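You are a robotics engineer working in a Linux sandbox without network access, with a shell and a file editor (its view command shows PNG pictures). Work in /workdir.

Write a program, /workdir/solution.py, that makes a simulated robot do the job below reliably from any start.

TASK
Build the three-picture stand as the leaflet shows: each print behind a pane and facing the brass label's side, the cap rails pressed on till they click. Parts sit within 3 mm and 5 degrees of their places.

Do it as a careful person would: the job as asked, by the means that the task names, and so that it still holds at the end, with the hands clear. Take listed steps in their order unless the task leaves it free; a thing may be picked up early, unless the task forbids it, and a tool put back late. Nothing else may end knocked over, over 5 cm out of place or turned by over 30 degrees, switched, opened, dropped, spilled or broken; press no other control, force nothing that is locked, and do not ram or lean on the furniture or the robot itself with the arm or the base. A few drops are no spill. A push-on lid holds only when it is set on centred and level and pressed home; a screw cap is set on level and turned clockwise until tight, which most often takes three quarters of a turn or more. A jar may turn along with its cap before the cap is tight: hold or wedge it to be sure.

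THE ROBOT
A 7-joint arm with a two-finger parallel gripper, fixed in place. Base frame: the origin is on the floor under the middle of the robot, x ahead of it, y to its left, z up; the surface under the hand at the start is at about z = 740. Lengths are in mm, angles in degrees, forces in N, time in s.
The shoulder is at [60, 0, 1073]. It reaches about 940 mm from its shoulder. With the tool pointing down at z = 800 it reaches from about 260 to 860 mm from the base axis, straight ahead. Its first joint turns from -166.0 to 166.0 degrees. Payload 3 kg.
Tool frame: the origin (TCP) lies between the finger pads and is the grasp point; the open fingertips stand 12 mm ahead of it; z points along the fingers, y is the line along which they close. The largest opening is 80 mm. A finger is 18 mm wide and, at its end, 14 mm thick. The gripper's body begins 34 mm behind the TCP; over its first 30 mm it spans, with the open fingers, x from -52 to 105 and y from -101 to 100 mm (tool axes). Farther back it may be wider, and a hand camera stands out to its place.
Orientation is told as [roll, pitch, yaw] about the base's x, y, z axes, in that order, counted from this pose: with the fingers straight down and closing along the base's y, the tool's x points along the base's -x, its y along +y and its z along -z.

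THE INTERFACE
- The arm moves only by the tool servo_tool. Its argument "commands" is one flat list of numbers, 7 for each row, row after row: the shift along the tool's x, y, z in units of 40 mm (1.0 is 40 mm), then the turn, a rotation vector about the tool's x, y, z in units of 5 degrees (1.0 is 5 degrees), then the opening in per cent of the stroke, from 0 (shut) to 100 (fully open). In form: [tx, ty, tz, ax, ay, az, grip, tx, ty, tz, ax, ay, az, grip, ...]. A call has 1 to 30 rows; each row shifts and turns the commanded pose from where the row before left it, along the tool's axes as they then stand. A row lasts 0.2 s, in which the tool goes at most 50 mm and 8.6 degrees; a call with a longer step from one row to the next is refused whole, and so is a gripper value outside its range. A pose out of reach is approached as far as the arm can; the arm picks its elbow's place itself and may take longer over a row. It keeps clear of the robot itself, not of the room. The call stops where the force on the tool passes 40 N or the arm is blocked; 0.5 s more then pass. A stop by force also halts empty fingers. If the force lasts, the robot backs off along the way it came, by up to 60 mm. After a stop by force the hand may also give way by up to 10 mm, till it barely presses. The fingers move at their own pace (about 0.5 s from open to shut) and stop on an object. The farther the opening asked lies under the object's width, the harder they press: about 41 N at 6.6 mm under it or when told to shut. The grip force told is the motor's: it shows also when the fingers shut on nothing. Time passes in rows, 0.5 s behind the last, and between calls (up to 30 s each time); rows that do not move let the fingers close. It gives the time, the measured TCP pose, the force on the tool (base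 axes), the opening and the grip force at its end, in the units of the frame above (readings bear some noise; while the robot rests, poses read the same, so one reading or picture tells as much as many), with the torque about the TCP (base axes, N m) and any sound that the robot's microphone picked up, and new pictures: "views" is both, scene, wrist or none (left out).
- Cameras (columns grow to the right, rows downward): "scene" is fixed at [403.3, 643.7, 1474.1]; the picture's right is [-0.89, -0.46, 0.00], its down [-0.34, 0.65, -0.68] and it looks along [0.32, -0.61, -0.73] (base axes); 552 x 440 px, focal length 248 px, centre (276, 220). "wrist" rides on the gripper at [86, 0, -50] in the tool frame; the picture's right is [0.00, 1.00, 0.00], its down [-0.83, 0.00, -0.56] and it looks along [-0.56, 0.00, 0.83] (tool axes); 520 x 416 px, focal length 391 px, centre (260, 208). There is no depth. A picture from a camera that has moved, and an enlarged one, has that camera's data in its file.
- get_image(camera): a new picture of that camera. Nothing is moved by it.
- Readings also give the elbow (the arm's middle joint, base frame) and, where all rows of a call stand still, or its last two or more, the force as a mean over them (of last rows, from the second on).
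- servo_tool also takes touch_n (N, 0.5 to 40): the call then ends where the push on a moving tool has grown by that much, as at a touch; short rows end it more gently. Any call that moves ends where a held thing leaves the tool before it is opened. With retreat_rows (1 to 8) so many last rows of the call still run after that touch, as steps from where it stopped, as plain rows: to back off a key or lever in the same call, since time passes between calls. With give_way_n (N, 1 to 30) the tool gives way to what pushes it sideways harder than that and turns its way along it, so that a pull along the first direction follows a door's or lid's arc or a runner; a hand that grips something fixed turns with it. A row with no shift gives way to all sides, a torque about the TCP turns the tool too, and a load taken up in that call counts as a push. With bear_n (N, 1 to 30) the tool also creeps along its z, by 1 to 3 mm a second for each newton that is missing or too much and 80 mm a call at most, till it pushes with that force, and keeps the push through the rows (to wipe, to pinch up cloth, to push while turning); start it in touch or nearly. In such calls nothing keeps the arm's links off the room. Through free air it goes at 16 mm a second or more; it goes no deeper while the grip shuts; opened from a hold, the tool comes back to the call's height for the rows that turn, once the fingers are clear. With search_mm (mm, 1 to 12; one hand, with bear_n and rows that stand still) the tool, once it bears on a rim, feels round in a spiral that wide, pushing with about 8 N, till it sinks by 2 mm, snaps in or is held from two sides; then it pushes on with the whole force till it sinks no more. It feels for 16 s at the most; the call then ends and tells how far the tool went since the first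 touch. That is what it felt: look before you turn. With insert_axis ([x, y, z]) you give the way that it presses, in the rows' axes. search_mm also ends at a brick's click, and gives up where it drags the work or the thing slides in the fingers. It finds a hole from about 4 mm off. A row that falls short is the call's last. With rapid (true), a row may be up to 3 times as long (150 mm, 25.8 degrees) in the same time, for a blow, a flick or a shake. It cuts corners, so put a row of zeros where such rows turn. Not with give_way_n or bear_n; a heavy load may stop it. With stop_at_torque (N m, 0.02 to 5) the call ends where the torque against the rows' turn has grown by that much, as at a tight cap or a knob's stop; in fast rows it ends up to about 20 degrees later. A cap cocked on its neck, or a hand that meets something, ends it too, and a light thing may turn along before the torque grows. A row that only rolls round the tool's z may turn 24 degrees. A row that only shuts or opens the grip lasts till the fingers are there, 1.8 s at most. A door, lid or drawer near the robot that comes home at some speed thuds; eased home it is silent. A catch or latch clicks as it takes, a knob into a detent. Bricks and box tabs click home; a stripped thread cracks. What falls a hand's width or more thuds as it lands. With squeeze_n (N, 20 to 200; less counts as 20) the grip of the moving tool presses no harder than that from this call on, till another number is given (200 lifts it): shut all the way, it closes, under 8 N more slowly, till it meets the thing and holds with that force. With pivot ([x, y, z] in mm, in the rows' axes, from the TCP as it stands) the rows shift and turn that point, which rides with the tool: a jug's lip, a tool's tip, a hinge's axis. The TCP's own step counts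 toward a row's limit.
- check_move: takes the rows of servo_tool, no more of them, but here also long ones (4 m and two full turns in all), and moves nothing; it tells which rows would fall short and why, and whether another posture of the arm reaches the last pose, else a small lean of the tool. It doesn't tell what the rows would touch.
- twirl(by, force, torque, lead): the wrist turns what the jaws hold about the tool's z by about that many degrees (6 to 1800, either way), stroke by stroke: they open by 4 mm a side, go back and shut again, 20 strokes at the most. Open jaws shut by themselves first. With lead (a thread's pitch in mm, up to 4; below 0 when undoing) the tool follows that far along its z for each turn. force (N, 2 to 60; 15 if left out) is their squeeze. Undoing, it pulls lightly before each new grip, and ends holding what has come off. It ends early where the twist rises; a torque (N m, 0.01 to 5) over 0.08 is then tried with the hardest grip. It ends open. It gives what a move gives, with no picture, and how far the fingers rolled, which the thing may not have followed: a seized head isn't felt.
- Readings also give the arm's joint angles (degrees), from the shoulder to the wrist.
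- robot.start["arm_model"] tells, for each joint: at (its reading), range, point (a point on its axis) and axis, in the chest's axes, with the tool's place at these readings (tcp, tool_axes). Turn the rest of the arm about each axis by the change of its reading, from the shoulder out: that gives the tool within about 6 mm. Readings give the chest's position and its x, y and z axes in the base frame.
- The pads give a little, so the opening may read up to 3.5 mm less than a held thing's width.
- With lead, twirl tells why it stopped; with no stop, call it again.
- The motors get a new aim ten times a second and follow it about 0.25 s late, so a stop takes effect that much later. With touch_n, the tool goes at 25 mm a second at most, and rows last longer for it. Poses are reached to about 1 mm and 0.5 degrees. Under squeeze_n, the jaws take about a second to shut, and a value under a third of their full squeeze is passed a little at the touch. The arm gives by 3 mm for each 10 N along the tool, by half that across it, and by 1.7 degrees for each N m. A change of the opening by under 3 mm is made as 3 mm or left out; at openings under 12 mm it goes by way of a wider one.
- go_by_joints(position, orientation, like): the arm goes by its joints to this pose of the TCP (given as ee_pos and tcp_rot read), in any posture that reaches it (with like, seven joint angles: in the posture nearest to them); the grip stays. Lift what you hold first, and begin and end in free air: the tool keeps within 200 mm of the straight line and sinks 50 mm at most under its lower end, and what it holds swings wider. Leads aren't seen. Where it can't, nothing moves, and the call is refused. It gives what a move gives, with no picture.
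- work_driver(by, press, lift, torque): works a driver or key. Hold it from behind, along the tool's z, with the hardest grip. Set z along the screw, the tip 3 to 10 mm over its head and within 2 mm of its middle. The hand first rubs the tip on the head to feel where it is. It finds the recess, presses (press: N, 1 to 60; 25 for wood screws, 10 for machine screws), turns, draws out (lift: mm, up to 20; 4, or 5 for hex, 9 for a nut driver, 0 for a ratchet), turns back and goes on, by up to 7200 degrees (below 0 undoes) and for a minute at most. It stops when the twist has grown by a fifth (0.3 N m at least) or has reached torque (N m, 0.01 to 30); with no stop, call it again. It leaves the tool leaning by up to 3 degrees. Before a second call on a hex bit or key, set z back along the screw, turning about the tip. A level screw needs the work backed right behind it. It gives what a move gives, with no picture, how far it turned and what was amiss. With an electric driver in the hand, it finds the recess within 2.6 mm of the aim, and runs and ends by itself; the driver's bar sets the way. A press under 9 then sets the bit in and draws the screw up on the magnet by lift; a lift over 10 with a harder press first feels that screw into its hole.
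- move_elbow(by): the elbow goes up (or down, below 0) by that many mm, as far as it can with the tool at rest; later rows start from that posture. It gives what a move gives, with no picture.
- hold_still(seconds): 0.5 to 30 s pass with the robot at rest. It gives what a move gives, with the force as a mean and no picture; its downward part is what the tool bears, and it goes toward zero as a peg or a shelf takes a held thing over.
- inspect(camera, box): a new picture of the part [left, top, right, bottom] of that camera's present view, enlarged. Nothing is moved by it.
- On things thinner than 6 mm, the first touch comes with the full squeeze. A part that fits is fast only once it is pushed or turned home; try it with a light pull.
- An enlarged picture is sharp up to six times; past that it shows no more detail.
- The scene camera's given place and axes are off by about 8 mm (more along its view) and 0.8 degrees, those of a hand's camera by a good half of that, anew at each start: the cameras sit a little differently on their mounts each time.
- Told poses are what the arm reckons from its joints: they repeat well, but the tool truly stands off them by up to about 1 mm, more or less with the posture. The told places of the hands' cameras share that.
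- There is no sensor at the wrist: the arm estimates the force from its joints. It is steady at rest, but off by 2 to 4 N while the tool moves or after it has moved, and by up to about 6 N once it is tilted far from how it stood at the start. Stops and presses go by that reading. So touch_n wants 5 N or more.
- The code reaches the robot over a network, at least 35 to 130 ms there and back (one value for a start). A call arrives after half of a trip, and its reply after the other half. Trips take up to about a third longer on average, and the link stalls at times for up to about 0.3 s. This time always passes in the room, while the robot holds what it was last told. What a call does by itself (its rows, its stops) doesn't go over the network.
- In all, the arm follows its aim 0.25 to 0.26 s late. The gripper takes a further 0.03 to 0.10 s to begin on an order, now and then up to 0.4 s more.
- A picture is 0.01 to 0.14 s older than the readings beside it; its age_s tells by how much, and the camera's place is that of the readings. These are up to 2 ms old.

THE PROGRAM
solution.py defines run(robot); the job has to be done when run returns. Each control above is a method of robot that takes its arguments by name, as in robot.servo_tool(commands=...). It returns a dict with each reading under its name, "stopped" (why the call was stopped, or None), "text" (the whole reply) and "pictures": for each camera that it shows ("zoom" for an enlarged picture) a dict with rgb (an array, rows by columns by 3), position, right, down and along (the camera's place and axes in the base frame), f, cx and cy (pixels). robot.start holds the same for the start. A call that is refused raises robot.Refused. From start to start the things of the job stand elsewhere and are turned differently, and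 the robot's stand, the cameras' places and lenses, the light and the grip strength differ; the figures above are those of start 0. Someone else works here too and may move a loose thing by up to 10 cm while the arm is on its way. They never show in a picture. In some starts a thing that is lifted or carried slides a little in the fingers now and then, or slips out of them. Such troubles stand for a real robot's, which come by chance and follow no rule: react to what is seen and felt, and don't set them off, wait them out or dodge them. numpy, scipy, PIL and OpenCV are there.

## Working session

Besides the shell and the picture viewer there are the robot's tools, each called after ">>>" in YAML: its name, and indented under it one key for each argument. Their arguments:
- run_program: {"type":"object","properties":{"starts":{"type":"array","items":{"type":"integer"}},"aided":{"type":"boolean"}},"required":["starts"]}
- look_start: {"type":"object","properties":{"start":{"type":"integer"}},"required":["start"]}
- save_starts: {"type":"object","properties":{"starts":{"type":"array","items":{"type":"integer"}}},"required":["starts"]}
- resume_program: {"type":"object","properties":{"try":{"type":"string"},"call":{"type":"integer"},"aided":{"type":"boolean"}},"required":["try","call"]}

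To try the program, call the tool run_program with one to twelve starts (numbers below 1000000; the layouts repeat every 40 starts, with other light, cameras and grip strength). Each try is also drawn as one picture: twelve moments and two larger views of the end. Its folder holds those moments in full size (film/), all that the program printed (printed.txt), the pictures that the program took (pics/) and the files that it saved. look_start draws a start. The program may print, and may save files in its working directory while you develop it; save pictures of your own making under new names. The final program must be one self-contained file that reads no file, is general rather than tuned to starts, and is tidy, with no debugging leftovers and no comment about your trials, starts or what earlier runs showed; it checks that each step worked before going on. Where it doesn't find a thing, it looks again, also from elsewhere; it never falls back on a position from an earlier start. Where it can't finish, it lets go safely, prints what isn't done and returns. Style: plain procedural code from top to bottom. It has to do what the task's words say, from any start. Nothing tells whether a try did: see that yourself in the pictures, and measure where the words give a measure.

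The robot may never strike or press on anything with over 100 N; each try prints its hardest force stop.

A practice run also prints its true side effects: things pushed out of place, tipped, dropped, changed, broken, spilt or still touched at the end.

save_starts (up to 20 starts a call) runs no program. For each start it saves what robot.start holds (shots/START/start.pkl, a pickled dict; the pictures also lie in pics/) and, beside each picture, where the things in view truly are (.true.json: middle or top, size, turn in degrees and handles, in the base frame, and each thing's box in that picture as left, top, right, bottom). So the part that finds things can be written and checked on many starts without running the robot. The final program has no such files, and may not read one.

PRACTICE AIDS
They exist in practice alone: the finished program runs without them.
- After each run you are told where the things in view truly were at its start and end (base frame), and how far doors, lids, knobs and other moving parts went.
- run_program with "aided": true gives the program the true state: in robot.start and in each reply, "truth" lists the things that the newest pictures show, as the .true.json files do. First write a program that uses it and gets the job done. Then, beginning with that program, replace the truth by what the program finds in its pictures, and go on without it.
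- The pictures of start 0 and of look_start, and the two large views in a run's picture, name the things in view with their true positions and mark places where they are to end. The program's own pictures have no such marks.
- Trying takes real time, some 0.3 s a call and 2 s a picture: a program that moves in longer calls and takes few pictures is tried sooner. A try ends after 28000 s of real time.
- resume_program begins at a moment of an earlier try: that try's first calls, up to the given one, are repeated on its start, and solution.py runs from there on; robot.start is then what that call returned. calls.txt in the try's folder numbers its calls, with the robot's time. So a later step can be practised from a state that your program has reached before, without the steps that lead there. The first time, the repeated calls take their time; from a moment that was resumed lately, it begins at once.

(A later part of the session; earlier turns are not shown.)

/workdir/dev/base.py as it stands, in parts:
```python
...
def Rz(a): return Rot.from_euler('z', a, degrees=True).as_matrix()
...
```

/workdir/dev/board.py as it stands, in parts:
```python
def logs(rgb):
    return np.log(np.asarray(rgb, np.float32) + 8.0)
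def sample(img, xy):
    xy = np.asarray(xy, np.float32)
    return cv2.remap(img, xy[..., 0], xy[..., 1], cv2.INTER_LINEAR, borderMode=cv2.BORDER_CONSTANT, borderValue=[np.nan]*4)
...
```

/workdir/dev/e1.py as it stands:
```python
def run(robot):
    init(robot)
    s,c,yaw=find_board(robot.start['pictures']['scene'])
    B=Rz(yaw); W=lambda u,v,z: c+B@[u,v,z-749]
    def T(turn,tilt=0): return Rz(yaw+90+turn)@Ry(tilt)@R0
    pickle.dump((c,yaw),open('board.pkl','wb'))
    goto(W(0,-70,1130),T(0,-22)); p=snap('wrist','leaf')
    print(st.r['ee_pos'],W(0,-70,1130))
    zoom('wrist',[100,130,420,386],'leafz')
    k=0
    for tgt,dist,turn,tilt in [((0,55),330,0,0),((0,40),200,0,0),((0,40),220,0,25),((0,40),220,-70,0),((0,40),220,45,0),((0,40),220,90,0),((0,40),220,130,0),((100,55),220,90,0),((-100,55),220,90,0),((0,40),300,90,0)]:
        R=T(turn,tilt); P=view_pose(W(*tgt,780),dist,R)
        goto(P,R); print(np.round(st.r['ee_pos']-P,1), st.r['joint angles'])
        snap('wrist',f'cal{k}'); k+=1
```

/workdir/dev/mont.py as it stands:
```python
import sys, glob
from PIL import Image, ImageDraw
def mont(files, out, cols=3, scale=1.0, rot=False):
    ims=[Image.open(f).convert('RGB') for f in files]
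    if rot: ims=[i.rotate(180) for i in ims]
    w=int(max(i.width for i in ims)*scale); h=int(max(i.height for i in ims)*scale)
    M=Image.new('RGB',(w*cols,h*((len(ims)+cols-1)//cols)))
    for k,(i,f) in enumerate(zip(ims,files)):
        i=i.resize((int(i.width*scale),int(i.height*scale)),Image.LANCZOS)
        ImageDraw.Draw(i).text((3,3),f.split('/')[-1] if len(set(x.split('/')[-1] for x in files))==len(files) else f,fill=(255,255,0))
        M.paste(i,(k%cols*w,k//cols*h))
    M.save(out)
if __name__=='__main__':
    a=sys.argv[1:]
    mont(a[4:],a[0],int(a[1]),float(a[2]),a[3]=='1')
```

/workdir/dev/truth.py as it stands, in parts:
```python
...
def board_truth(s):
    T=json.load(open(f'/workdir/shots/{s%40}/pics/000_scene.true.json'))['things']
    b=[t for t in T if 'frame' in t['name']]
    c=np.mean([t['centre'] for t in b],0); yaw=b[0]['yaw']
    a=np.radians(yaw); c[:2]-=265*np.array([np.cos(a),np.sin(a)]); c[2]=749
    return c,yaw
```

>>> run_program:
  starts: [0,1,3,6,13,17,24,31]
  aided: true

```text
start 0: the program ran to its end; ended at 25 s after 23 calls; force stops 0; side effects: none; picture: runs/007_start0/film.png
truly, at the start (base frame, mm): grooved gilt frame middle [737.0, -180.0, 808.0], turned -90.0 degrees; red flower print middle [628.0, 350.0, 799.0], turned -90.0 degrees; acrylic pane middle [738.0, 460.0, 799.0], turned -90.0 degrees; grooved gilt frame middle [627.0, -180.0, 808.0], turned -90.0 degrees; blue flower print middle [518.0, 350.0, 799.0], turned -90.0 degrees; acrylic pane middle [628.0, 460.0, 799.0], turned -90.0 degrees; grooved gilt frame middle [517.0, -180.0, 808.0], turned -90.0 degrees; yellow flower print middle [738.0, 350.0, 799.0], turned -90.0 degrees; acrylic pane middle [518.0, 460.0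, 799.0], turned -90.0 degrees; brass pillar middle [707.0, -290.0, 810.0], turned -90.0 degrees; brass pillar middle [607.0, -290.0, 810.0], turned -90.0 degrees; cap rail middle [528.0, 216.0, 756.0], turned 107.0 degrees; cap rail middle [539.0, 64.0, 756.0], turned 57.0 degrees; cap rail middle [532.0, -58.0, 756.0], turned -38.0 degrees; mantel job board middle [627.0, 85.0, 754.0], turned -90.0 degrees; walnut plinth middle [682.0, 85.0, 764.0], turned -90.0 degrees
truly, at the end (base frame, mm): grooved gilt frame middle [737.0, -180.0, 808.0], turned -90.0 degrees; red flower print middle [628.0, 350.0, 799.0], turned -90.0 degrees; acrylic pane middle [738.0, 460.0, 799.0], turned -90.0 degrees; grooved gilt frame middle [627.0, -180.0, 808.0], turned -90.0 degrees; blue flower print middle [518.0, 350.0, 799.0], turned -90.0 degrees; acrylic pane middle [628.0, 460.0, 799.0], turned -90.0 degrees; grooved gilt frame middle [517.0, -180.0, 808.0], turned -90.0 degrees; yellow flower print middle [738.0, 350.0, 799.0], turned -90.0 degrees; acrylic pane middle [518.0, 460.0, 799.0], turned -90.0 degrees; brass pillar middle [607.0, -290.0, 810.0], turned -90.0 degrees; cap rail middle [528.0, 216.0, 756.0], turned 107.0 degrees; cap rail middle [539.0, 64.0, 756.0], turned 57.0 degrees; cap rail middle [532.0, -58.0, 756.0], turned -38.0 degrees; walnut plinth middle [682.0, 85.0, 764.0], turned -90.0 degrees; mantel job board middle [627.0, 85.0, 754.0], turned -90.0 degrees; leaflet middle [994.0, -15.0, 873.0], turned -106.0 degrees
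[565.4, 70.3, 1129.9] [ 565.63297669   70.06665167 1130.        ]
[ 0.  -0.6  0.1] [29.4, 2.6, -22.2, 126.3, 1.5, 51.1, 6.8]
[0.5 0.6 0. ] [25.4, 22.4, -19.2, 117.6, 10.8, 41.6, -0.1]
[-0.8  0.3  0.5] [17.5, 42.8, -16.7, 77.3, 12.3, 86.6, -0.2]
[ 0.4 -0.3  0.5] [39.7, 25.8, -31.8, 112.6, 18.9, 46.5, 67.9]
[ 0.3 -0.3 -0.3] [19.4, 19.9, -15.8, 118.0, 7.7, 43.1, -45.9]
[ 0.5 -0.2  0.9] [10.9, 23.1, -8.3, 111.9, 4.2, 45.6, -89.2]
[-0.4  0.3 -0.1] [4.3, 26.4, -0.8, 106.4, 0.7, 47.2, -126.3]
[-0.8  0.4  0.1] [3.8, 25.7, -10.8, 108.0, 6.7, 47.1, -100.0]
[ 1.9 -1.3 -0.3] [18.2, 27.5, -7.2, 104.9, 4.3, 47.8, -80.5]
[-1.   1.4 -0.6] [8.7, 17.1, -10.4, 110.5, 3.6, 52.7, -93.0]

start 1: the program ran to its end; ended at 24 s after 23 calls; force stops 0; side effects: none; picture: runs/007_start1/film.png
truly, at the start (base frame, mm): grooved gilt frame middle [719.0, 394.0, 808.0], turned -45.0 degrees; red flower print middle [268.0, 692.0, 799.0], turned -45.0 degrees; acrylic pane middle [268.0, 847.0, 799.0], turned -45.0 degrees; grooved gilt frame middle [641.0, 316.0, 808.0], turned -45.0 degrees; blue flower print middle [190.0, 614.0, 799.0], turned -45.0 degrees; acrylic pane middle [190.0, 770.0, 799.0], turned -45.0 degrees; grooved gilt frame middle [564.0, 238.0, 808.0], turned -45.0 degrees; yellow flower print middle [345.0, 770.0, 799.0], turned -45.0 degrees; acrylic pane middle [112.0, 692.0, 799.0], turned -45.0 degrees; brass pillar middle [776.0, 295.0, 810.0], turned -45.0 degrees; brass pillar middle [705.0, 224.0, 810.0], turned -45.0 degrees; cap rail middle [302.0, 528.0, 756.0], turned -41.0 degrees; cap rail middle [402.0, 408.0, 756.0], turned -141.0 degrees; cap rail middle [479.0, 351.0, 756.0], turned -43.0 degrees
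truly, at the end (base frame, mm): grooved gilt frame middle [719.0, 394.0, 808.0], turned -45.0 degrees; red flower print middle [268.0, 692.0, 799.0], turned -45.0 degrees; acrylic pane middle [268.0, 847.0, 799.0], turned -45.0 degrees; grooved gilt frame middle [641.0, 316.0, 808.0], turned -45.0 degrees; blue flower print middle [190.0, 614.0, 799.0], turned -45.0 degrees; acrylic pane middle [190.0, 770.0, 799.0], turned -45.0 degrees; grooved gilt frame middle [564.0, 238.0, 808.0], turned -45.0 degrees; yellow flower print middle [345.0, 770.0, 799.0], turned -45.0 degrees; acrylic pane middle [112.0, 692.0, 799.0], turned -45.0 degrees; brass pillar middle [776.0, 295.0, 810.0], turned -45.0 degrees; brass pillar middle [705.0, 224.0, 810.0], turned -45.0 degrees; cap rail middle [302.0, 528.0, 756.0], turned -41.0 degrees; cap rail middle [402.0, 408.0, 756.0], turned -141.0 degrees; cap rail middle [479.0, 351.0, 756.0], turned -43.0 degrees; walnut plinth middle [493.0, 542.0, 764.0], turned -45.0 degrees; mantel job board middle [454.0, 503.0, 754.0], turned -45.0 degrees
[395.4, 453.0, 1129.8] [ 395.58179286  452.48209374 1130.        ]
[-0.4 -0.1  0.8] [24.3, 12.4, 30.1, 114.8, -7.4, 54.4, 12.5]
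[ 0.4 -0.2 -0.6] [29.7, 31.7, 25.0, 104.5, -17.5, 47.8, 17.7]
[ 0.2 -0.1 -0.2] [40.1, 58.5, 22.3, 50.7, -14.5, 97.8, 12.1]
[ 0.2 -0.1  0.4] [44.5, 30.9, 12.2, 99.7, -8.4, 50.4, 85.1]
[-0.3  0.8  0.5] [20.8, 31.4, 32.7, 104.5, -21.6, 50.5, -27.0]
[ 0.3 -1.  -0.3] [15.5, 37.9, 39.0, 98.1, -28.0, 54.0, -70.2]
[-0.2  0.7  0.2] [15.1, 44.9, 43.9, 89.8, -34.4, 59.8, -107.1]
[-0.1  0.  -0.1] [10.4, 39.9, 36.6, 93.4, -27.5, 55.8, -78.9]
[-0.3 -1.  -0.3] [27.3, 42.3, 37.4, 89.9, -29.3, 57.8, -62.3]
[-0.2  0.3 -0.6] [10.2, 32.8, 41.8, 95.7, -24.2, 61.0, -76.4]

start 3: the program ran to its end; ended at 22 s after 23 calls; force stops 0; side effects: none; picture: runs/007_start3/film.png
truly, at the start (base frame, mm): grooved gilt frame middle [578.0, 323.0, 808.0], turned -45.0 degrees; red flower print middle [126.0, 621.0, 799.0], turned -45.0 degrees; acrylic pane middle [126.0, 777.0, 799.0], turned -45.0 degrees; grooved gilt frame middle [500.0, 245.0, 808.0], turned -45.0 degrees; blue flower print middle [48.0, 543.0, 799.0], turned -45.0 degrees; acrylic pane middle [48.0, 699.0, 799.0], turned -45.0 degrees; grooved gilt frame middle [422.0, 168.0, 808.0], turned -45.0 degrees; yellow flower print middle [204.0, 699.0, 799.0], turned -45.0 degrees; acrylic pane middle [-29.0, 621.0, 799.0], turned -45.0 degrees; brass pillar middle [634.0, 224.0, 810.0], turned -45.0 degrees; brass pillar middle [564.0, 153.0, 810.0], turned -45.0 degrees; cap rail middle [161.0, 457.0, 756.0], turned -41.0 degrees; cap rail middle [258.0, 359.0, 756.0], turned 133.0 degrees; cap rail middle [337.0, 281.0, 756.0], turned -43.0 degrees; mantel job board middle [313.0, 433.0, 754.0], turned -45.0 degrees; walnut plinth middle [351.0, 472.0, 764.0], turned -45.0 degrees
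truly, at the end (base frame, mm): grooved gilt frame middle [578.0, 323.0, 808.0], turned -45.0 degrees; red flower print middle [126.0, 621.0, 799.0], turned -45.0 degrees; acrylic pane middle [126.0, 777.0, 799.0], turned -45.0 degrees; grooved gilt frame middle [500.0, 245.0, 808.0], turned -45.0 degrees; blue flower print middle [48.0, 543.0, 799.0], turned -45.0 degrees; acrylic pane middle [48.0, 699.0, 799.0], turned -45.0 degrees; grooved gilt frame middle [422.0, 168.0, 808.0], turned -45.0 degrees; yellow flower print middle [204.0, 699.0, 799.0], turned -45.0 degrees; acrylic pane middle [-29.0, 621.0, 799.0], turned -45.0 degrees; brass pillar middle [634.0, 224.0, 810.0], turned -45.0 degrees; brass pillar middle [564.0, 153.0, 810.0], turned -45.0 degrees; cap rail middle [161.0, 457.0, 756.0], turned -41.0 degrees; cap rail middle [258.0, 359.0, 756.0], turned 133.0 degrees; cap rail middle [337.0, 281.0, 756.0], turned -43.0 degrees; walnut plinth middle [351.0, 472.0, 764.0], turned -45.0 degrees; mantel job board middle [313.0, 433.0, 754.0], turned -45.0 degrees
[279.8, 383.6, 1129.2] [ 279.73234709  383.24250024 1130.        ]
[0.5 0.1 0.5] [77.9, -9.2, -18.4, 139.4, -3.8, 49.2, 16.1]
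[-0.4  0.4  0.3] [75.6, 12.1, -17.3, 132.7, 6.1, 35.9, 8.0]
[-0.2 -0.9 -0.4] [71.4, 29.6, -18.2, 99.6, 12.3, 77.4, 2.1]
[1.  0.1 0.2] [90.4, 14.4, -29.3, 127.8, 11.3, 39.9, 77.2]
[-0.2  0.3  0.8] [74.3, 9.4, -19.0, 133.2, 5.1, 38.2, -40.1]
[-0.3  0.1  0.2] [66.7, 12.7, -13.1, 128.3, 4.1, 39.4, -85.4]
[ 0.1  0.1 -0.6] [63.3, 16.2, -9.3, 123.0, 3.4, 41.2, -124.0]
[ 0.  -0.7  0.4] [59.0, 14.4, -16.3, 126.1, 6.8, 40.3, -97.5]
[-1.5 -0.4 -1.5] [74.2, 17.7, -11.1, 120.9, 4.5, 41.7, -75.9]
[0.8 0.8 0.6] [64.5, 5.4, -15.9, 126.5, 2.2, 48.3, -89.1]

start 6: the program ran to its end; ended at 24 s after 23 calls; force stops 0; side effects: none; picture: runs/007_start6/film.png
truly, at the start (base frame, mm): grooved gilt frame middle [380.0, 637.0, 808.0], turned 0.0 degrees; red flower print middle [-150.0, 528.0, 799.0], turned 0.0 degrees; acrylic pane middle [-260.0, 638.0, 799.0], turned 0.0 degrees; grooved gilt frame middle [380.0, 527.0, 808.0], turned 0.0 degrees; blue flower print middle [-150.0, 418.0, 799.0], turned 0.0 degrees; acrylic pane middle [-260.0, 528.0, 799.0], turned 0.0 degrees; grooved gilt frame middle [380.0, 417.0, 808.0], turned 0.0 degrees; yellow flower print middle [-150.0, 638.0, 799.0], turned 0.0 degrees; acrylic pane middle [-260.0, 418.0, 799.0], turned 0.0 degrees; brass pillar middle [490.0, 607.0, 810.0], turned 0.0 degrees; brass pillar middle [490.0, 507.0, 810.0], turned 0.0 degrees; cap rail middle [-10.0, 437.0, 756.0], turned 4.0 degrees; cap rail middle [104.0, 450.0, 756.0], turned -178.0 degrees; cap rail middle [240.0, 437.0, 756.0], turned 2.0 degrees; mantel job board middle [115.0, 527.0, 754.0], turned 0.0 degrees; walnut plinth middle [115.0, 582.0, 764.0], turned 0.0 degrees
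truly, at the end (base frame, mm): grooved gilt frame middle [380.0, 637.0, 808.0], turned 0.0 degrees; red flower print middle [-150.0, 528.0, 799.0], turned 0.0 degrees; acrylic pane middle [-260.0, 638.0, 799.0], turned 0.0 degrees; grooved gilt frame middle [380.0, 527.0, 808.0], turned 0.0 degrees; blue flower print middle [-150.0, 418.0, 799.0], turned 0.0 degrees; acrylic pane middle [-260.0, 528.0, 799.0], turned 0.0 degrees; grooved gilt frame middle [380.0, 417.0, 808.0], turned 0.0 degrees; yellow flower print middle [-150.0, 638.0, 799.0], turned 0.0 degrees; acrylic pane middle [-260.0, 418.0, 799.0], turned 0.0 degrees; brass pillar middle [490.0, 607.0, 810.0], turned 0.0 degrees; brass pillar middle [490.0, 507.0, 810.0], turned 0.0 degrees; cap rail middle [-10.0, 437.0, 756.0], turned 4.0 degrees; cap rail middle [104.0, 450.0, 756.0], turned -178.0 degrees; cap rail middle [240.0, 437.0, 756.0], turned 2.0 degrees; walnut plinth middle [115.0, 582.0, 764.0], turned 0.0 degrees; mantel job board middle [115.0, 527.0, 754.0], turned 0.0 degrees
[108.9, 468.9, 1129.1] [ 109.09747361  469.06581761 1130.        ]
[-0.   1.4  0.4] [70.0, -3.7, 14.2, 133.6, 1.1, 49.8, -5.9]
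[-0.2 -0.2  0.4] [73.4, 16.1, 11.4, 126.1, -4.9, 38.2, -1.1]
[-0.5 -0.2  0.4] [76.9, 34.7, 10.9, 89.9, -7.1, 81.1, 0.6]
[ 0.7 -0.2 -0.3] [84.4, 15.6, 4.0, 123.6, -1.4, 40.5, 69.8]
[ 0.4  0.5 -0.2] [66.0, 15.0, 16.2, 125.2, -6.4, 40.6, -48.4]
[-0.5 -0.2 -0.5] [62.0, 19.5, 20.0, 119.1, -9.9, 43.1, -91.2]
[0.3 0.1 0.2] [57.0, 24.1, 26.8, 113.7, -15.1, 45.6, -126.8]
[ 0.7 -0.4 -0.3] [56.5, 24.6, 16.8, 111.0, -9.5, 45.5, -100.7]
[ 0.1 -1.   0.1] [68.6, 21.2, 23.5, 117.2, -12.5, 43.9, -80.0]
[ 0.   0.5 -0.6] [58.5, 14.6, 19.5, 114.8, -6.0, 51.9, -98.6]

start 13: the program ran to its end; ended at 22 s after 23 calls; force stops 0; side effects: none; picture: runs/007_start13/film.png
truly, at the start (base frame, mm): grooved gilt frame middle [719.0, 323.0, 808.0], turned -45.0 degrees; red flower print middle [268.0, 621.0, 799.0], turned -45.0 degrees; acrylic pane middle [268.0, 777.0, 799.0], turned -45.0 degrees; grooved gilt frame middle [641.0, 245.0, 808.0], turned -45.0 degrees; blue flower print middle [190.0, 543.0, 799.0], turned -45.0 degrees; acrylic pane middle [190.0, 699.0, 799.0], turned -45.0 degrees; grooved gilt frame middle [564.0, 168.0, 808.0], turned -45.0 degrees; yellow flower print middle [345.0, 699.0, 799.0], turned -45.0 degrees; acrylic pane middle [112.0, 621.0, 799.0], turned -45.0 degrees; brass pillar middle [776.0, 224.0, 810.0], turned -45.0 degrees; brass pillar middle [705.0, 153.0, 810.0], turned -45.0 degrees; cap rail middle [286.0, 465.0, 756.0], turned -28.0 degrees; cap rail middle [410.0, 363.0, 756.0], turned 135.0 degrees; cap rail middle [479.0, 281.0, 756.0], turned -43.0 degrees; mantel job board middle [454.0, 433.0, 754.0], turned -45.0 degrees; walnut plinth middle [493.0, 472.0, 764.0], turned -45.0 degrees
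truly, at the end (base frame, mm): red flower print middle [268.0, 621.0, 799.0], turned -45.0 degrees; acrylic pane middle [268.0, 777.0, 799.0], turned -45.0 degrees; blue flower print middle [190.0, 543.0, 799.0], turned -45.0 degrees; acrylic pane middle [190.0, 699.0, 799.0], turned -45.0 degrees; yellow flower print middle [345.0, 699.0, 799.0], turned -45.0 degrees; acrylic pane middle [112.0, 621.0, 799.0], turned -45.0 degrees; cap rail middle [286.0, 465.0, 756.0], turned -28.0 degrees; cap rail middle [410.0, 363.0, 756.0], turned 135.0 degrees; cap rail middle [479.0, 281.0, 756.0], turned -43.0 degrees; walnut plinth middle [493.0, 472.0, 764.0], turned -45.0 degrees; mantel job board middle [454.0, 433.0, 754.0], turned -45.0 degrees; leaflet middle [791.0, 614.0, 873.0], turned -41.0 degrees
[396.0, 388.6, 1129.8] [ 395.85399928  389.00464169 1130.        ]
[0.9 0.5 0.4] [70.5, 3.3, -21.7, 125.3, 1.3, 51.3, 3.7]
[-0.3 -0.3  0.2] [68.4, 23.2, -20.5, 116.6, 11.8, 42.3, -3.6]
[0.  0.1 0.7] [60.2, 43.8, -17.7, 75.6, 12.6, 87.2, -3.3]
[ 0.1 -0.6  0.2] [81.9, 26.3, -32.1, 112.1, 18.4, 46.9, 65.4]
[ 0.   0.1 -0.8] [61.4, 20.8, -15.9, 116.7, 8.1, 43.8, -49.1]
[ 0.1  0.3 -0.1] [51.9, 23.9, -7.4, 110.8, 4.5, 45.5, -92.6]
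[ 0.4 -0.   0.2] [47.3, 27.5, -1.8, 104.6, 1.1, 48.1, -129.4]
[-0.1 -0.3  0.4] [44.2, 27.2, -9.1, 105.7, 6.1, 47.4, -102.5]
[ 0.1 -0.1 -0.6] [59.5, 27.5, -6.1, 105.0, 3.2, 47.8, -82.6]
[-0.6  0.2 -1.2] [48.9, 18.5, -8.7, 108.3, 3.3, 53.4, -96.0]

start 17: the program ran to its end; ended at 22 s after 23 calls; force stops 0; side effects: none; picture: runs/007_start17/film.png
truly, at the start (base frame, mm): grooved gilt frame middle [613.0, 288.0, 808.0], turned -45.0 degrees; red flower print middle [161.0, 586.0, 799.0], turned -45.0 degrees; acrylic pane middle [161.0, 741.0, 799.0], turned -45.0 degrees; grooved gilt frame middle [535.0, 210.0, 808.0], turned -45.0 degrees; blue flower print middle [84.0, 508.0, 799.0], turned -45.0 degrees; acrylic pane middle [84.0, 664.0, 799.0], turned -45.0 degrees; grooved gilt frame middle [457.0, 132.0, 808.0], turned -45.0 degrees; yellow flower print middle [239.0, 664.0, 799.0], turned -45.0 degrees; acrylic pane middle [6.0, 586.0, 799.0], turned -45.0 degrees; brass pillar middle [670.0, 189.0, 810.0], turned -45.0 degrees; brass pillar middle [599.0, 118.0, 810.0], turned -45.0 degrees; cap rail middle [196.0, 422.0, 756.0], turned -41.0 degrees; cap rail middle [274.0, 339.0, 756.0], turned 56.0 degrees; cap rail middle [373.0, 245.0, 756.0], turned -43.0 degrees
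truly, at the end (base frame, mm): red flower print middle [161.0, 586.0, 799.0], turned -45.0 degrees; acrylic pane middle [161.0, 741.0, 799.0], turned -45.0 degrees; blue flower print middle [84.0, 508.0, 799.0], turned -45.0 degrees; acrylic pane middle [84.0, 664.0, 799.0], turned -45.0 degrees; yellow flower print middle [239.0, 664.0, 799.0], turned -45.0 degrees; acrylic pane middle [6.0, 586.0, 799.0], turned -45.0 degrees; cap rail middle [196.0, 422.0, 756.0], turned -41.0 degrees; cap rail middle [274.0, 339.0, 756.0], turned 56.0 degrees; cap rail middle [373.0, 245.0, 756.0], turned -43.0 degrees; walnut plinth middle [387.0, 436.0, 764.0], turned -45.0 degrees; mantel job board middle [348.0, 397.0, 754.0], turned -45.0 degrees; leaflet middle [627.0, 636.0, 873.0], turned -59.0 degrees
[289.9, 345.2, 1129.9] [ 290.44540321  345.49452637 1130.        ]
[ 0.7 -0.2 -0.2] [18.9, -16.1, 36.4, 143.7, 12.4, 50.2, 0.4]
[-0.3  1.7  0.6] [16.2, 10.4, 37.7, 137.4, -11.0, 34.7, 17.0]
[ 0.9 -0.7 -0.3] [21.5, 28.9, 34.7, 105.9, -11.7, 75.0, 16.5]
[-0.2 -0.   1.5] [29.7, 9.7, 28.1, 133.7, -7.3, 37.6, 88.1]
[ 0.5 -0.4 -1.2] [14.3, 7.2, 36.6, 137.9, -7.1, 36.9, -34.9]
[-0.5  0.4  0.2] [7.5, 12.4, 42.3, 132.8, -13.9, 38.9, -75.4]
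[ 0.5 -0.1 -0.1] [4.0, 18.3, 46.8, 127.5, -20.0, 41.4, -111.0]
[-0.7 -0.1  0.4] [0.6, 14.4, 38.4, 129.7, -13.7, 39.7, -86.3]
[ 0.  -0.4 -1.1] [18.3, 18.4, 42.3, 126.1, -19.0, 41.7, -62.1]
[ 0.4 -0.1  0.5] [2.4, 2.4, 42.7, 131.1, -2.1, 47.1, -89.2]

start 24: the program ran to its end; ended at 21 s after 23 calls; force stops 0; side effects: none; picture: runs/007_start24/film.png
truly, at the start (base frame, mm): grooved gilt frame middle [719.0, 394.0, 808.0], turned -45.0 degrees; red flower print middle [268.0, 692.0, 799.0], turned -45.0 degrees; acrylic pane middle [268.0, 847.0, 799.0], turned -45.0 degrees; grooved gilt frame middle [641.0, 316.0, 808.0], turned -45.0 degrees; blue flower print middle [190.0, 614.0, 799.0], turned -45.0 degrees; acrylic pane middle [190.0, 770.0, 799.0], turned -45.0 degrees; grooved gilt frame middle [564.0, 238.0, 808.0], turned -45.0 degrees; yellow flower print middle [345.0, 770.0, 799.0], turned -45.0 degrees; acrylic pane middle [112.0, 692.0, 799.0], turned -45.0 degrees; brass pillar middle [776.0, 295.0, 810.0], turned -45.0 degrees; brass pillar middle [705.0, 224.0, 810.0], turned -45.0 degrees; cap rail middle [302.0, 528.0, 756.0], turned -41.0 degrees; cap rail middle [390.0, 460.0, 756.0], turned -178.0 degrees; cap rail middle [462.0, 360.0, 756.0], turned -14.0 degrees; mantel job board middle [454.0, 503.0, 754.0], turned -45.0 degrees; walnut plinth middle [493.0, 542.0, 764.0], turned -45.0 degrees
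truly, at the end (base frame, mm): red flower print middle [268.0, 692.0, 799.0], turned -45.0 degrees; acrylic pane middle [268.0, 847.0, 799.0], turned -45.0 degrees; blue flower print middle [190.0, 614.0, 799.0], turned -45.0 degrees; acrylic pane middle [190.0, 770.0, 799.0], turned -45.0 degrees; yellow flower print middle [345.0, 770.0, 799.0], turned -45.0 degrees; acrylic pane middle [112.0, 692.0, 799.0], turned -45.0 degrees; cap rail middle [302.0, 528.0, 756.0], turned -41.0 degrees; cap rail middle [390.0, 460.0, 756.0], turned -178.0 degrees; cap rail middle [462.0, 360.0, 756.0], turned -14.0 degrees; walnut plinth middle [493.0, 542.0, 764.0], turned -45.0 degrees; mantel job board middle [454.0, 503.0, 754.0], turned -45.0 degrees; leaflet middle [686.0, 727.0, 873.0], turned -57.0 degrees
[409.8, 445.1, 1130.6] [ 409.78509592  445.53470702 1130.        ]
[-0.3  0.8  0. ] [50.7, 11.4, 1.0, 114.2, -0.3, 54.1, 6.1]
[ 0.6 -0.2  0.4] [51.9, 29.4, -1.0, 104.1, 0.8, 46.6, 5.3]
[-0.9 -0.9 -1.3] [50.1, 58.0, 0.0, 48.7, 1.7, 98.0, 4.4]
[0.7 0.2 0.2] [63.9, 31.4, -11.4, 98.9, 7.9, 50.7, 73.9]
[-0.3 -0.1  0.5] [43.0, 27.6, 6.4, 104.7, -4.5, 47.9, -39.0]
[0.1 0.1 0.1] [35.1, 32.6, 14.5, 97.3, -9.7, 51.4, -82.3]
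[ 0.6 -0.1 -0.1] [32.5, 37.8, 19.4, 89.7, -14.4, 55.3, -118.9]
[ 0.3  0.2 -0. ] [29.4, 35.3, 11.8, 92.6, -8.4, 52.6, -91.4]
[-0.  -0.7 -0.8] [43.6, 37.1, 14.9, 90.1, -11.4, 54.4, -73.1]
[-0.3  0.4 -0. ] [33.1, 27.3, 12.7, 95.2, -6.8, 58.3, -87.7]

start 31: the program ran to its end; ended at 24 s after 23 calls; force stops 0; side effects: none; picture: runs/007_start31/film.png
truly, at the start (base frame, mm): grooved gilt frame middle [648.0, 394.0, 808.0], turned -45.0 degrees; red flower print middle [197.0, 692.0, 799.0], turned -45.0 degrees; acrylic pane middle [197.0, 847.0, 799.0], turned -45.0 degrees; grooved gilt frame middle [571.0, 316.0, 808.0], turned -45.0 degrees; blue flower print middle [119.0, 614.0, 799.0], turned -45.0 degrees; acrylic pane middle [119.0, 770.0, 799.0], turned -45.0 degrees; grooved gilt frame middle [493.0, 238.0, 808.0], turned -45.0 degrees; yellow flower print middle [275.0, 770.0, 799.0], turned -45.0 degrees; acrylic pane middle [41.0, 692.0, 799.0], turned -45.0 degrees; brass pillar middle [705.0, 295.0, 810.0], turned -45.0 degrees; brass pillar middle [634.0, 224.0, 810.0], turned -45.0 degrees; cap rail middle [231.0, 528.0, 756.0], turned -41.0 degrees; cap rail middle [320.0, 440.0, 756.0], turned -48.0 degrees; cap rail middle [408.0, 351.0, 756.0], turned -43.0 degrees
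truly, at the end (base frame, mm): grooved gilt frame middle [648.0, 394.0, 808.0], turned -45.0 degrees; red flower print middle [197.0, 692.0, 799.0], turned -45.0 degrees; acrylic pane middle [197.0, 847.0, 799.0], turned -45.0 degrees; grooved gilt frame middle [571.0, 316.0, 808.0], turned -45.0 degrees; blue flower print middle [119.0, 614.0, 799.0], turned -45.0 degrees; acrylic pane middle [119.0, 770.0, 799.0], turned -45.0 degrees; grooved gilt frame middle [493.0, 238.0, 808.0], turned -45.0 degrees; yellow flower print middle [275.0, 770.0, 799.0], turned -45.0 degrees; acrylic pane middle [41.0, 692.0, 799.0], turned -45.0 degrees; brass pillar middle [705.0, 295.0, 810.0], turned -45.0 degrees; brass pillar middle [634.0, 224.0, 810.0], turned -45.0 degrees; cap rail middle [231.0, 528.0, 756.0], turned -41.0 degrees; cap rail middle [320.0, 440.0, 756.0], turned -48.0 degrees; cap rail middle [408.0, 351.0, 756.0], turned -43.0 degrees; walnut plinth middle [422.0, 542.0, 764.0], turned -45.0 degrees; mantel job board middle [383.0, 503.0, 754.0], turned -45.0 degrees
[335.6, 463.3, 1130.2] [ 335.87572106  463.15494168 1130.        ]
[0.4 0.8 0.4] [25.2, 8.6, 34.3, 119.9, -6.1, 53.2, 17.8]
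[ 0.1 -0.4  0.4] [30.5, 28.2, 28.5, 110.9, -18.5, 45.5, 24.2]
[-0.3 -0.8  0.2] [38.3, 50.6, 26.7, 66.9, -13.7, 90.7, 18.3]
[ 1.   0.5 -0. ] [45.9, 27.7, 15.4, 105.6, -9.5, 47.8, 91.2]
[-0.2  0.1 -0.4] [21.9, 27.3, 35.2, 111.9, -21.4, 47.2, -21.2]
[-0.3 -0.4  0.1] [16.4, 33.8, 41.4, 105.4, -27.9, 51.6, -64.4]
[-0.1  0.   0.1] [15.2, 40.7, 46.2, 98.1, -34.5, 56.7, -100.4]
[-0.9  0.1 -0.2] [9.4, 34.3, 39.5, 103.8, -26.8, 51.4, -73.5]
[ 0.5 -0.7 -0.8] [27.8, 40.1, 40.8, 95.5, -30.5, 56.2, -55.8]
[-1.   0.5  0.5] [9.6, 27.1, 45.0, 104.7, -22.3, 57.4, -71.6]
```

```bash
cd /workdir; ls runs/007_start0/pics | head; python3 dev/mont.py /tmp/m1.png 4 0.9 1 $(for s in 0 1 3 6 13 17 24 31; do ls runs/007_start$s/pics/*_wrist.png | sed -n 2p; done)
```

```text
000_scene.json
000_scene.png
000_wrist.json
000_wrist.png
002_wrist.json
002_wrist.png
003_zoom.json
003_zoom.png
006_wrist.json
006_wrist.png
```

View /tmp/m1.png

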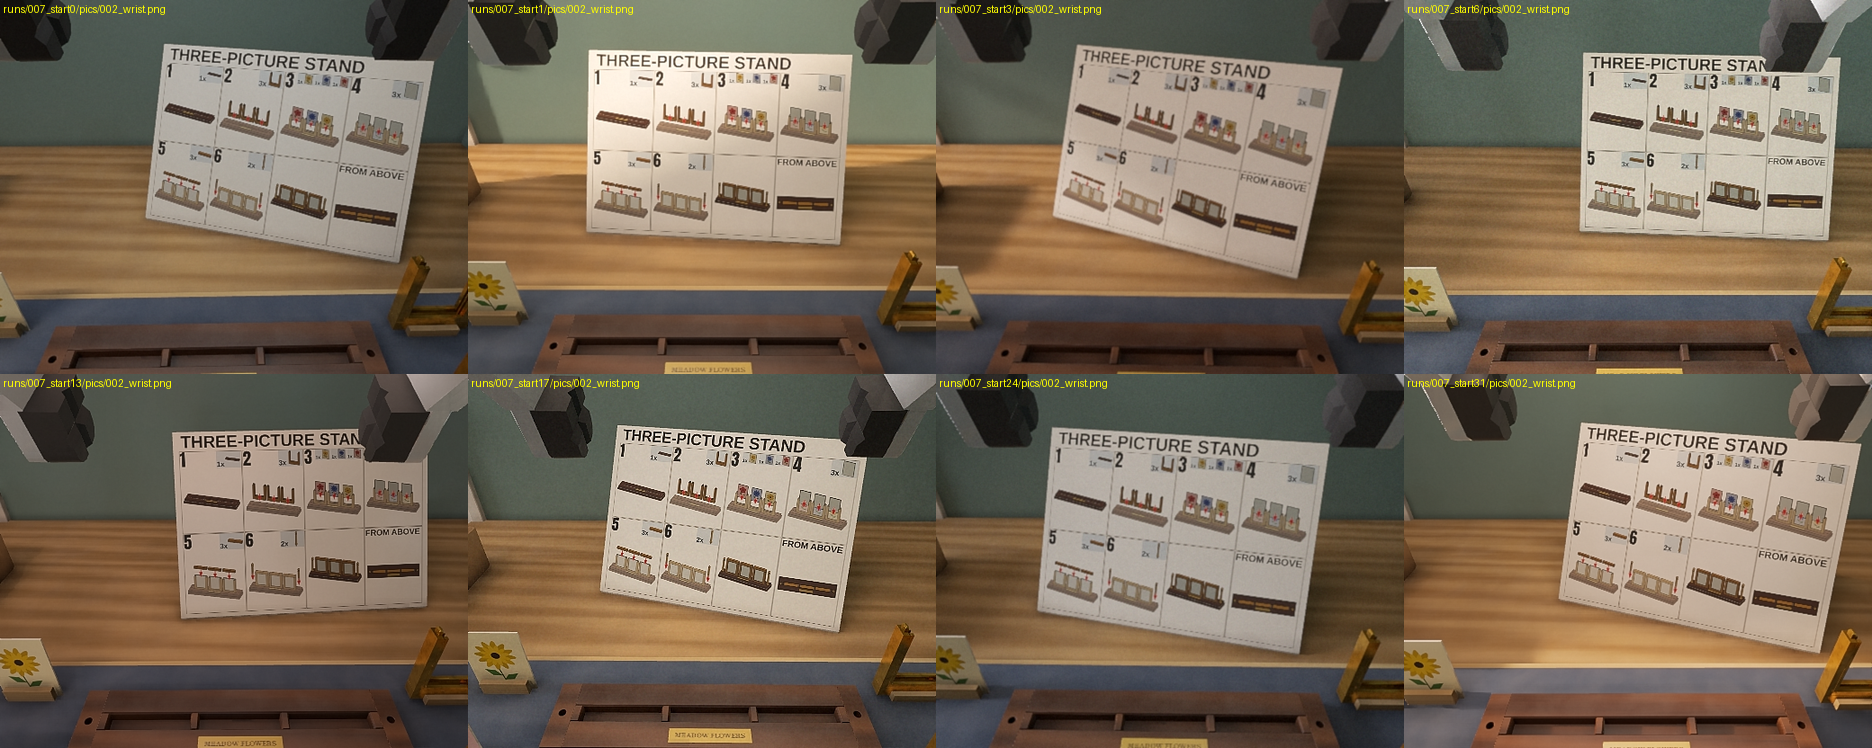

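```bash
cd /workdir; cat > dev/vis.py <<'E'
from scipy.optimize import least_squares
from scipy import ndimage as ndi
def frame_of(x):
    """4x4 from [x, y, z, rx, ry, rz] (mm, degrees)."""
    T = np.eye(4); T[:3, :3] = Rot.from_rotvec(x[3:6], degrees=True).as_matrix(); T[:3, 3] = x[:3]
    return T
def at(T, P): return np.asarray(P, float) @ T[:3, :3].T + T[:3, 3]
def told_camera(pic):
    T = np.eye(4); M = np.array([pic['right'], pic['down'], pic['along']]).T
    U, _, Vt = np.linalg.svd(M); T[:3, :3] = U @ Vt; T[:3, 3] = pic['position']
    return T
def pix(pic, C, P):
    d = (np.asarray(P, float) - C[:3, 3]) @ C[:3, :3]
    return np.stack([pic['cx'] + pic['f']*d[..., 0]/d[..., 2] - 0.5, pic['cy'] + pic['f']*d[..., 1]/d[..., 2] - 0.5], -1)
def ray(pic, C, q):
    q = np.asarray(q, float)
    d = np.stack([(q[..., 0]+0.5-pic['cx'])/pic['f'], (q[..., 1]+0.5-pic['cy'])/pic['f'], np.ones(q.shape[:-1])], -1)
    return d @ C[:3, :3].T
def on_plane(pic, C, q, z):
    d = ray(pic, C, q)
    return C[:3, 3] + d*((z - C[2, 3])/d[..., 2])[..., None]
def plan(pic, C, F, T, us, vs, z=0.0):
    U, V = np.meshgrid(us, vs)
    return sample(F, pix(pic, C, at(T, np.stack([U, V, np.full_like(U, z)], -1))))
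def trace(F, a, b, toward, reach):
    """The straight edge near a-b (pixels) at which F rises toward the pixel `toward`."""
    d = b - a; length = np.linalg.norm(d); n = np.array([-d[1], d[0]])/length
    if (toward - a) @ n < 0: n = -n
    t = np.linspace(0, 1, int(np.clip(length, 6, 60)))
    s = np.arange(-reach-3, reach+3.01, 0.25)
    strip = sample(F, a + t[:, None, None]*d + s[None, :, None]*n)
    ok = np.isfinite(strip).all(1)
    if ok.sum() < 5: return None
    t = t[ok]; G = ndi.gaussian_filter1d(strip[ok], 3.0, axis=1, order=1, mode='nearest')*4
    w = (t - t[0])/(t[-1] - t[0]) - 0.5
    tilts = np.arange(-reach, reach+.01, 0.5); rows = np.arange(len(t))[:, None]; cols = np.arange(12, len(s)-12)
    S = np.array([G[rows, np.clip(np.rint(cols + 4*k*w[:, None]).astype(int), 0, len(s)-1)].mean(0) for k in tilts])
    i, j = np.unravel_index(np.argmax(S), S.shape)
    mid = cols[j] + 4*tilts[i]*w
    idx = np.clip(np.rint(mid)[:, None].astype(int) + np.arange(-6, 7), 0, len(s)-1)
    g = G[rows, idx]; g = np.maximum(g - 0.5*g.max(1, keepdims=True), 0) + 1e-9
    off = (g*s[idx]).sum(1)/g.sum(1); wt = np.minimum(g.max(1), np.median(g.max(1)))
    k = wt.copy()
    for _ in range(4):
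        c = np.polyfit(w, off, 1, w=k); k = wt/(1 + ((off - np.polyval(c, w))/0.4)**2)
    e = np.polyval(c, [-0.35, 0.35]); tt = t[0] + (t[-1]-t[0])*np.array([0.15, 0.85])
    return a + tt[:, None]*d + e[:, None]*n, float(S[i, j])
def line_miss(pic, C, A, B, q):
    """How far (mm) the rays through pixels q pass from the line A-B."""
    n = np.cross(A - C[:3, 3], B - C[:3, 3]); n /= np.linalg.norm(n)
    d = ray(pic, C, q)
    return d @ n * (((A + B)/2 - C[:3, 3]) @ C[:3, 2])
E
cat > /tmp/cal.py <<'E'
import sys
for f in 'base board vis truth'.split(): exec(open(f'/workdir/dev/{f}.py').read())
def label_feat(pic):
    L=logs(pic['rgb']); return L[...,1]-0.7*L[...,2]
def find_label(pic,C,T):
    F=label_feat(pic); best=(-9,)
    us=np.arange(-110,110.,1); vs=np.arange(-90,40.,1)
    for dy in np.arange(-4,4.1,1):
        T2=T@frame_of([0,0,0,0,0,dy])
        im=plan(pic,C,F,T2,us,vs); im=np.nan_to_num(im,nan=np.nanmedian(im))
        a=cv2.boxFilter(im,-1,(91,17),normalize=False); b=cv2.boxFilter(im,-1,(101,27),normalize=False)
        s=a/(91*17)-(b-a)/(101*27-91*17)
        i,j=np.unravel_index(np.argmax(s),s.shape)
        if s[i,j]>best[0]: best=(s[i,j],T2@frame_of([us[j],vs[i]+26,0,0,0,0]))
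    return best
def edges(g):
    hw,v0,v1=g[:3]
    return [([-hw+2,v0,0],[hw-2,v0,0]),([-hw+2,v1,0],[hw-2,v1,0]),([-hw,v0+1,0],[-hw,v1-1,0]),([hw,v0+1,0],[hw,v1-1,0])]
def hole(pic,C,T,u):
    L=logs(pic['rgb']).mean(2); us=np.arange(-12,12.01,.25)
    im=plan(pic,C,L,T,us+u,us,-0.5)
    if not np.isfinite(im).all(): return None
    r=np.hypot(*np.meshgrid(us[20:-20],us[20:-20])); k=(r>5)*(r<6.5)/((r>5)*(r<6.5)).sum()-(r<4)*(r>2.5)/((r<4)*(r>2.5)).sum()
    s=cv2.filter2D(im,-1,k.astype(np.float32))[28:-28,28:-28]
    i,j=np.unravel_index(np.argmax(s),s.shape)
    if s[i,j]<0.4: return None
    w=np.maximum(s-0.9*s[i,j],0); ci,cj=ndi.center_of_mass(w)
    return pix(pic,C,at(T,[u-5+cj*.25,-5+ci*.25,-0.5]))
for s in (0,1,3,6,13,17,24,31):
    d=f'/workdir/runs/007_start{s}/'
    c,yaw=pickle.load(open(d+'board.pkl','rb'))
    pics=[pickle.load(open(d+f'cal{k}.pkl','rb'))['pic'] for k in range(10)]
    T=frame_of([*(c+Rz(yaw)@[0,55,31]),0,0,yaw])
    sc,T=find_label(pics[0],told_camera(pics[0]),T)
    x=np.zeros(10); g=np.array([46,-35,-17,170.])
    for it,reach in enumerate((14,3,2)):
        Tk=T@frame_of([*x[6:9],0,0,x[9]]); obs=[]; hs=[]
        for k,p in enumerate(pics):
            C=told_camera(p)@frame_of(x[:6]); F=label_feat(p); Tl=Tk
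            if it==0: Tl=find_label(p,C,Tk)[1]
            for e,(A,B) in enumerate(edges(g)):
                r=trace(F,pix(p,C,at(Tl,A)),pix(p,C,at(Tl,B)),pix(p,C,at(Tl,[0,-26,0])),min(reach,4))
                if r and r[1]>0.05: obs.append((k,e,r[0]))
            if it:
                for u in (-1,1):
                    q=hole(p,C,Tk,u*g[3])
                    if q is not None: hs.append((k,u,q))
        def res(y):
            Tk=T@frame_of([*y[6:9],0,0,y[9]]); Cs=[told_camera(p)@frame_of(y[:6]) for p in pics]; E=edges(y[10:])
            o=[line_miss(pics[k],Cs[k],at(Tk,E[e][0]),at(Tk,E[e][1]),q) for k,e,q in obs]
            o+=[(on_plane(pics[k],Cs[k],q,Tk[2,3]-.5)-at(Tk,[u*y[13],0,0]))[:2] for k,u,q in hs]
            return np.concatenate(o+[y[:3]/3*.2,y[3:6]/.4*.2,(y[10:]-[46,-35,-17,170])*.02])
        r=least_squares(res,np.r_[x,g],loss='soft_l1',f_scale=.3); x=r.x[:10]; g=r.x[10:]
    Tk=T@frame_of([*x[6:9],0,0,x[9]]); c0,y0=board_truth(s)
    print(s,round(sc,2),'cam',x[:6].round(2),'g',g.round(2),'rms',np.sqrt(np.mean(r.fun[:-10]**2)).round(3),len(obs),len(hs),'pos',(Rz(y0).T@(Tk[:3,3]-c0)).round(2),round(np.degrees(np.arctan2(Tk[1,0],Tk[0,0]))-y0,2))
    if s in(0,1):
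        f=r.fun; 
        for k in range(10): print('   ',k,np.concatenate([f[2*i:2*i+2] for i,o in enumerate(obs) if o[0]==k]).round(2), [f[2*len(obs)+2*i:][:2].round(2) for i,o in enumerate(hs) if o[0]==k])
E
python3 /tmp/cal.py
```

```text
0 0.33 cam [-2.85 -0.7   6.88  0.17 -0.68  0.36] g [ 45.35 -35.21 -18.65 169.67] rms 0.227 39 9 pos [-0.17 52.87 31.19] -0.01
    0 [ 0.06  0.04 -0.38 -0.3  -0.19 -0.26 -0.19 -0.1 ] [array([-0.17,  0.11]), array([-0.16,  0.19])]
    1 [-0.08 -0.06 -0.14 -0.09 -0.07 -0.1  -0.39 -0.35] []
    2 [-0.01  0.16 -0.06 -0.14  0.23  0.22  0.17  0.16] []
    3 [ 0.18  0.21  0.1  -0.07 -0.01 -0.02  0.26  0.28] [array([ 0.04, -0.03])]
    4 [ 0.05  0.12 -0.09  0.11 -0.1  -0.12 -0.17 -0.18] [array([-0.01, -0.12])]
    5 [-0.14 -0.12  0.09  0.12  0.4   0.35  0.41  0.32] [array([ 0.  , -0.88])]
    6 [ 0.22  0.25  0.64  0.59 -0.1  -0.07 -0.34 -0.32] [array([0.23, 0.41])]
    7 [-0.13 -0.17  0.07  0.03 -0.13 -0.16  0.15  0.17] [array([ 0.16, -0.57])]
    8 [-0.14 -0.15  0.07  0.04  0.26  0.25] [array([-0.04, -0.18])]
    9 [-0.06 -0.1  -0.11 -0.09 -0.18 -0.13  0.1   0.02] [array([-0.02,  0.07])]
1 0.38 cam [ 1.83  0.25  8.26 -0.   -0.17  0.16] g [ 45.34 -35.18 -18.42 169.76] rms 0.196 39 9 pos [ 0.57 53.4  30.88] -0.06
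    0 [ 0.17  0.19 -0.45 -0.19 -0.08 -0.11  0.07  0.16] [array([-0.06, -0.14]), array([-0.19, -0.02])]
    1 [ 0.17  0.22  0.06  0.06  0.05  0.06 -0.12 -0.08] []
    2 [ 0.1   0.13 -0.05 -0.37  0.04  0.03  0.16  0.2 ] []
    3 [-0.04  0.14 -0.11 -0.33  0.   -0.06  0.53  0.56] [array([-0.24,  0.4 ])]
    4 [-0.1  -0.13 -0.23 -0.12 -0.06 -0.11 -0.41 -0.18] [array([-0.02, -0.17])]
    5 [-0.4  -0.35 -0.06 -0.09  0.09  0.02 -0.1  -0.08] [array([0.18, 0.39])]
    6 [-0.03  0.02  0.17  0.11  0.01 -0.05 -0.1  -0.07] [array([0.06, 0.17])]
    7 [-0.19 -0.22  0.48  0.45  0.04 -0.03  0.12  0.11] [array([ 0.19, -0.11])]
    8 [0.   0.01 0.18 0.19 0.29 0.19] [array([-0.02, -0.09])]
    9 [ 0.06  0.12  0.16  0.1  -0.04  0.05  0.06  0.01] [array([-0.36,  0.2 ])]
3 0.47 cam [ 0.16 -2.25  1.18  0.24  0.07  0.21] g [ 45.53 -35.22 -18.25 169.84] rms 0.386 38 9 pos [-1.76 55.72 30.7 ] 0.14
6 0.47 cam [-0.7  -4.7  -8.37 -0.47 -0.32 -0.24] g [ 45.42 -35.46 -18.61 169.89] rms 0.238 39 9 pos [ 1.21 53.71 30.69] -0.11
13 0.43 cam [-2.06  2.49 -3.29 -0.16 -0.11  0.09] g [ 45.42 -35.29 -18.59 169.87] rms 0.23 39 8 pos [4.000e-02 5.327e+01 3.097e+01] -0.05
17 0.42 cam [  4.78  -1.62 -14.31  -0.47  -0.1    0.16] g [ 45.62 -35.47 -18.63 170.27] rms 0.443 39 9 pos [-0.1  53.59 31.24] 0.01
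24 0.42 cam [ 2.56  0.71  4.44 -0.05  0.27 -0.24] g [ 45.35 -35.34 -18.62 169.94] rms 0.307 38 9 pos [ 0.67 55.41 31.72] 0.05
31 0.25 cam [ 3.31 -2.63 -1.16 -0.14  0.23 -0.16] g [ 45.8  -35.73 -18.53 170.85] rms 0.345 37 9 pos [-1.43 55.29 30.62] 0.11
```

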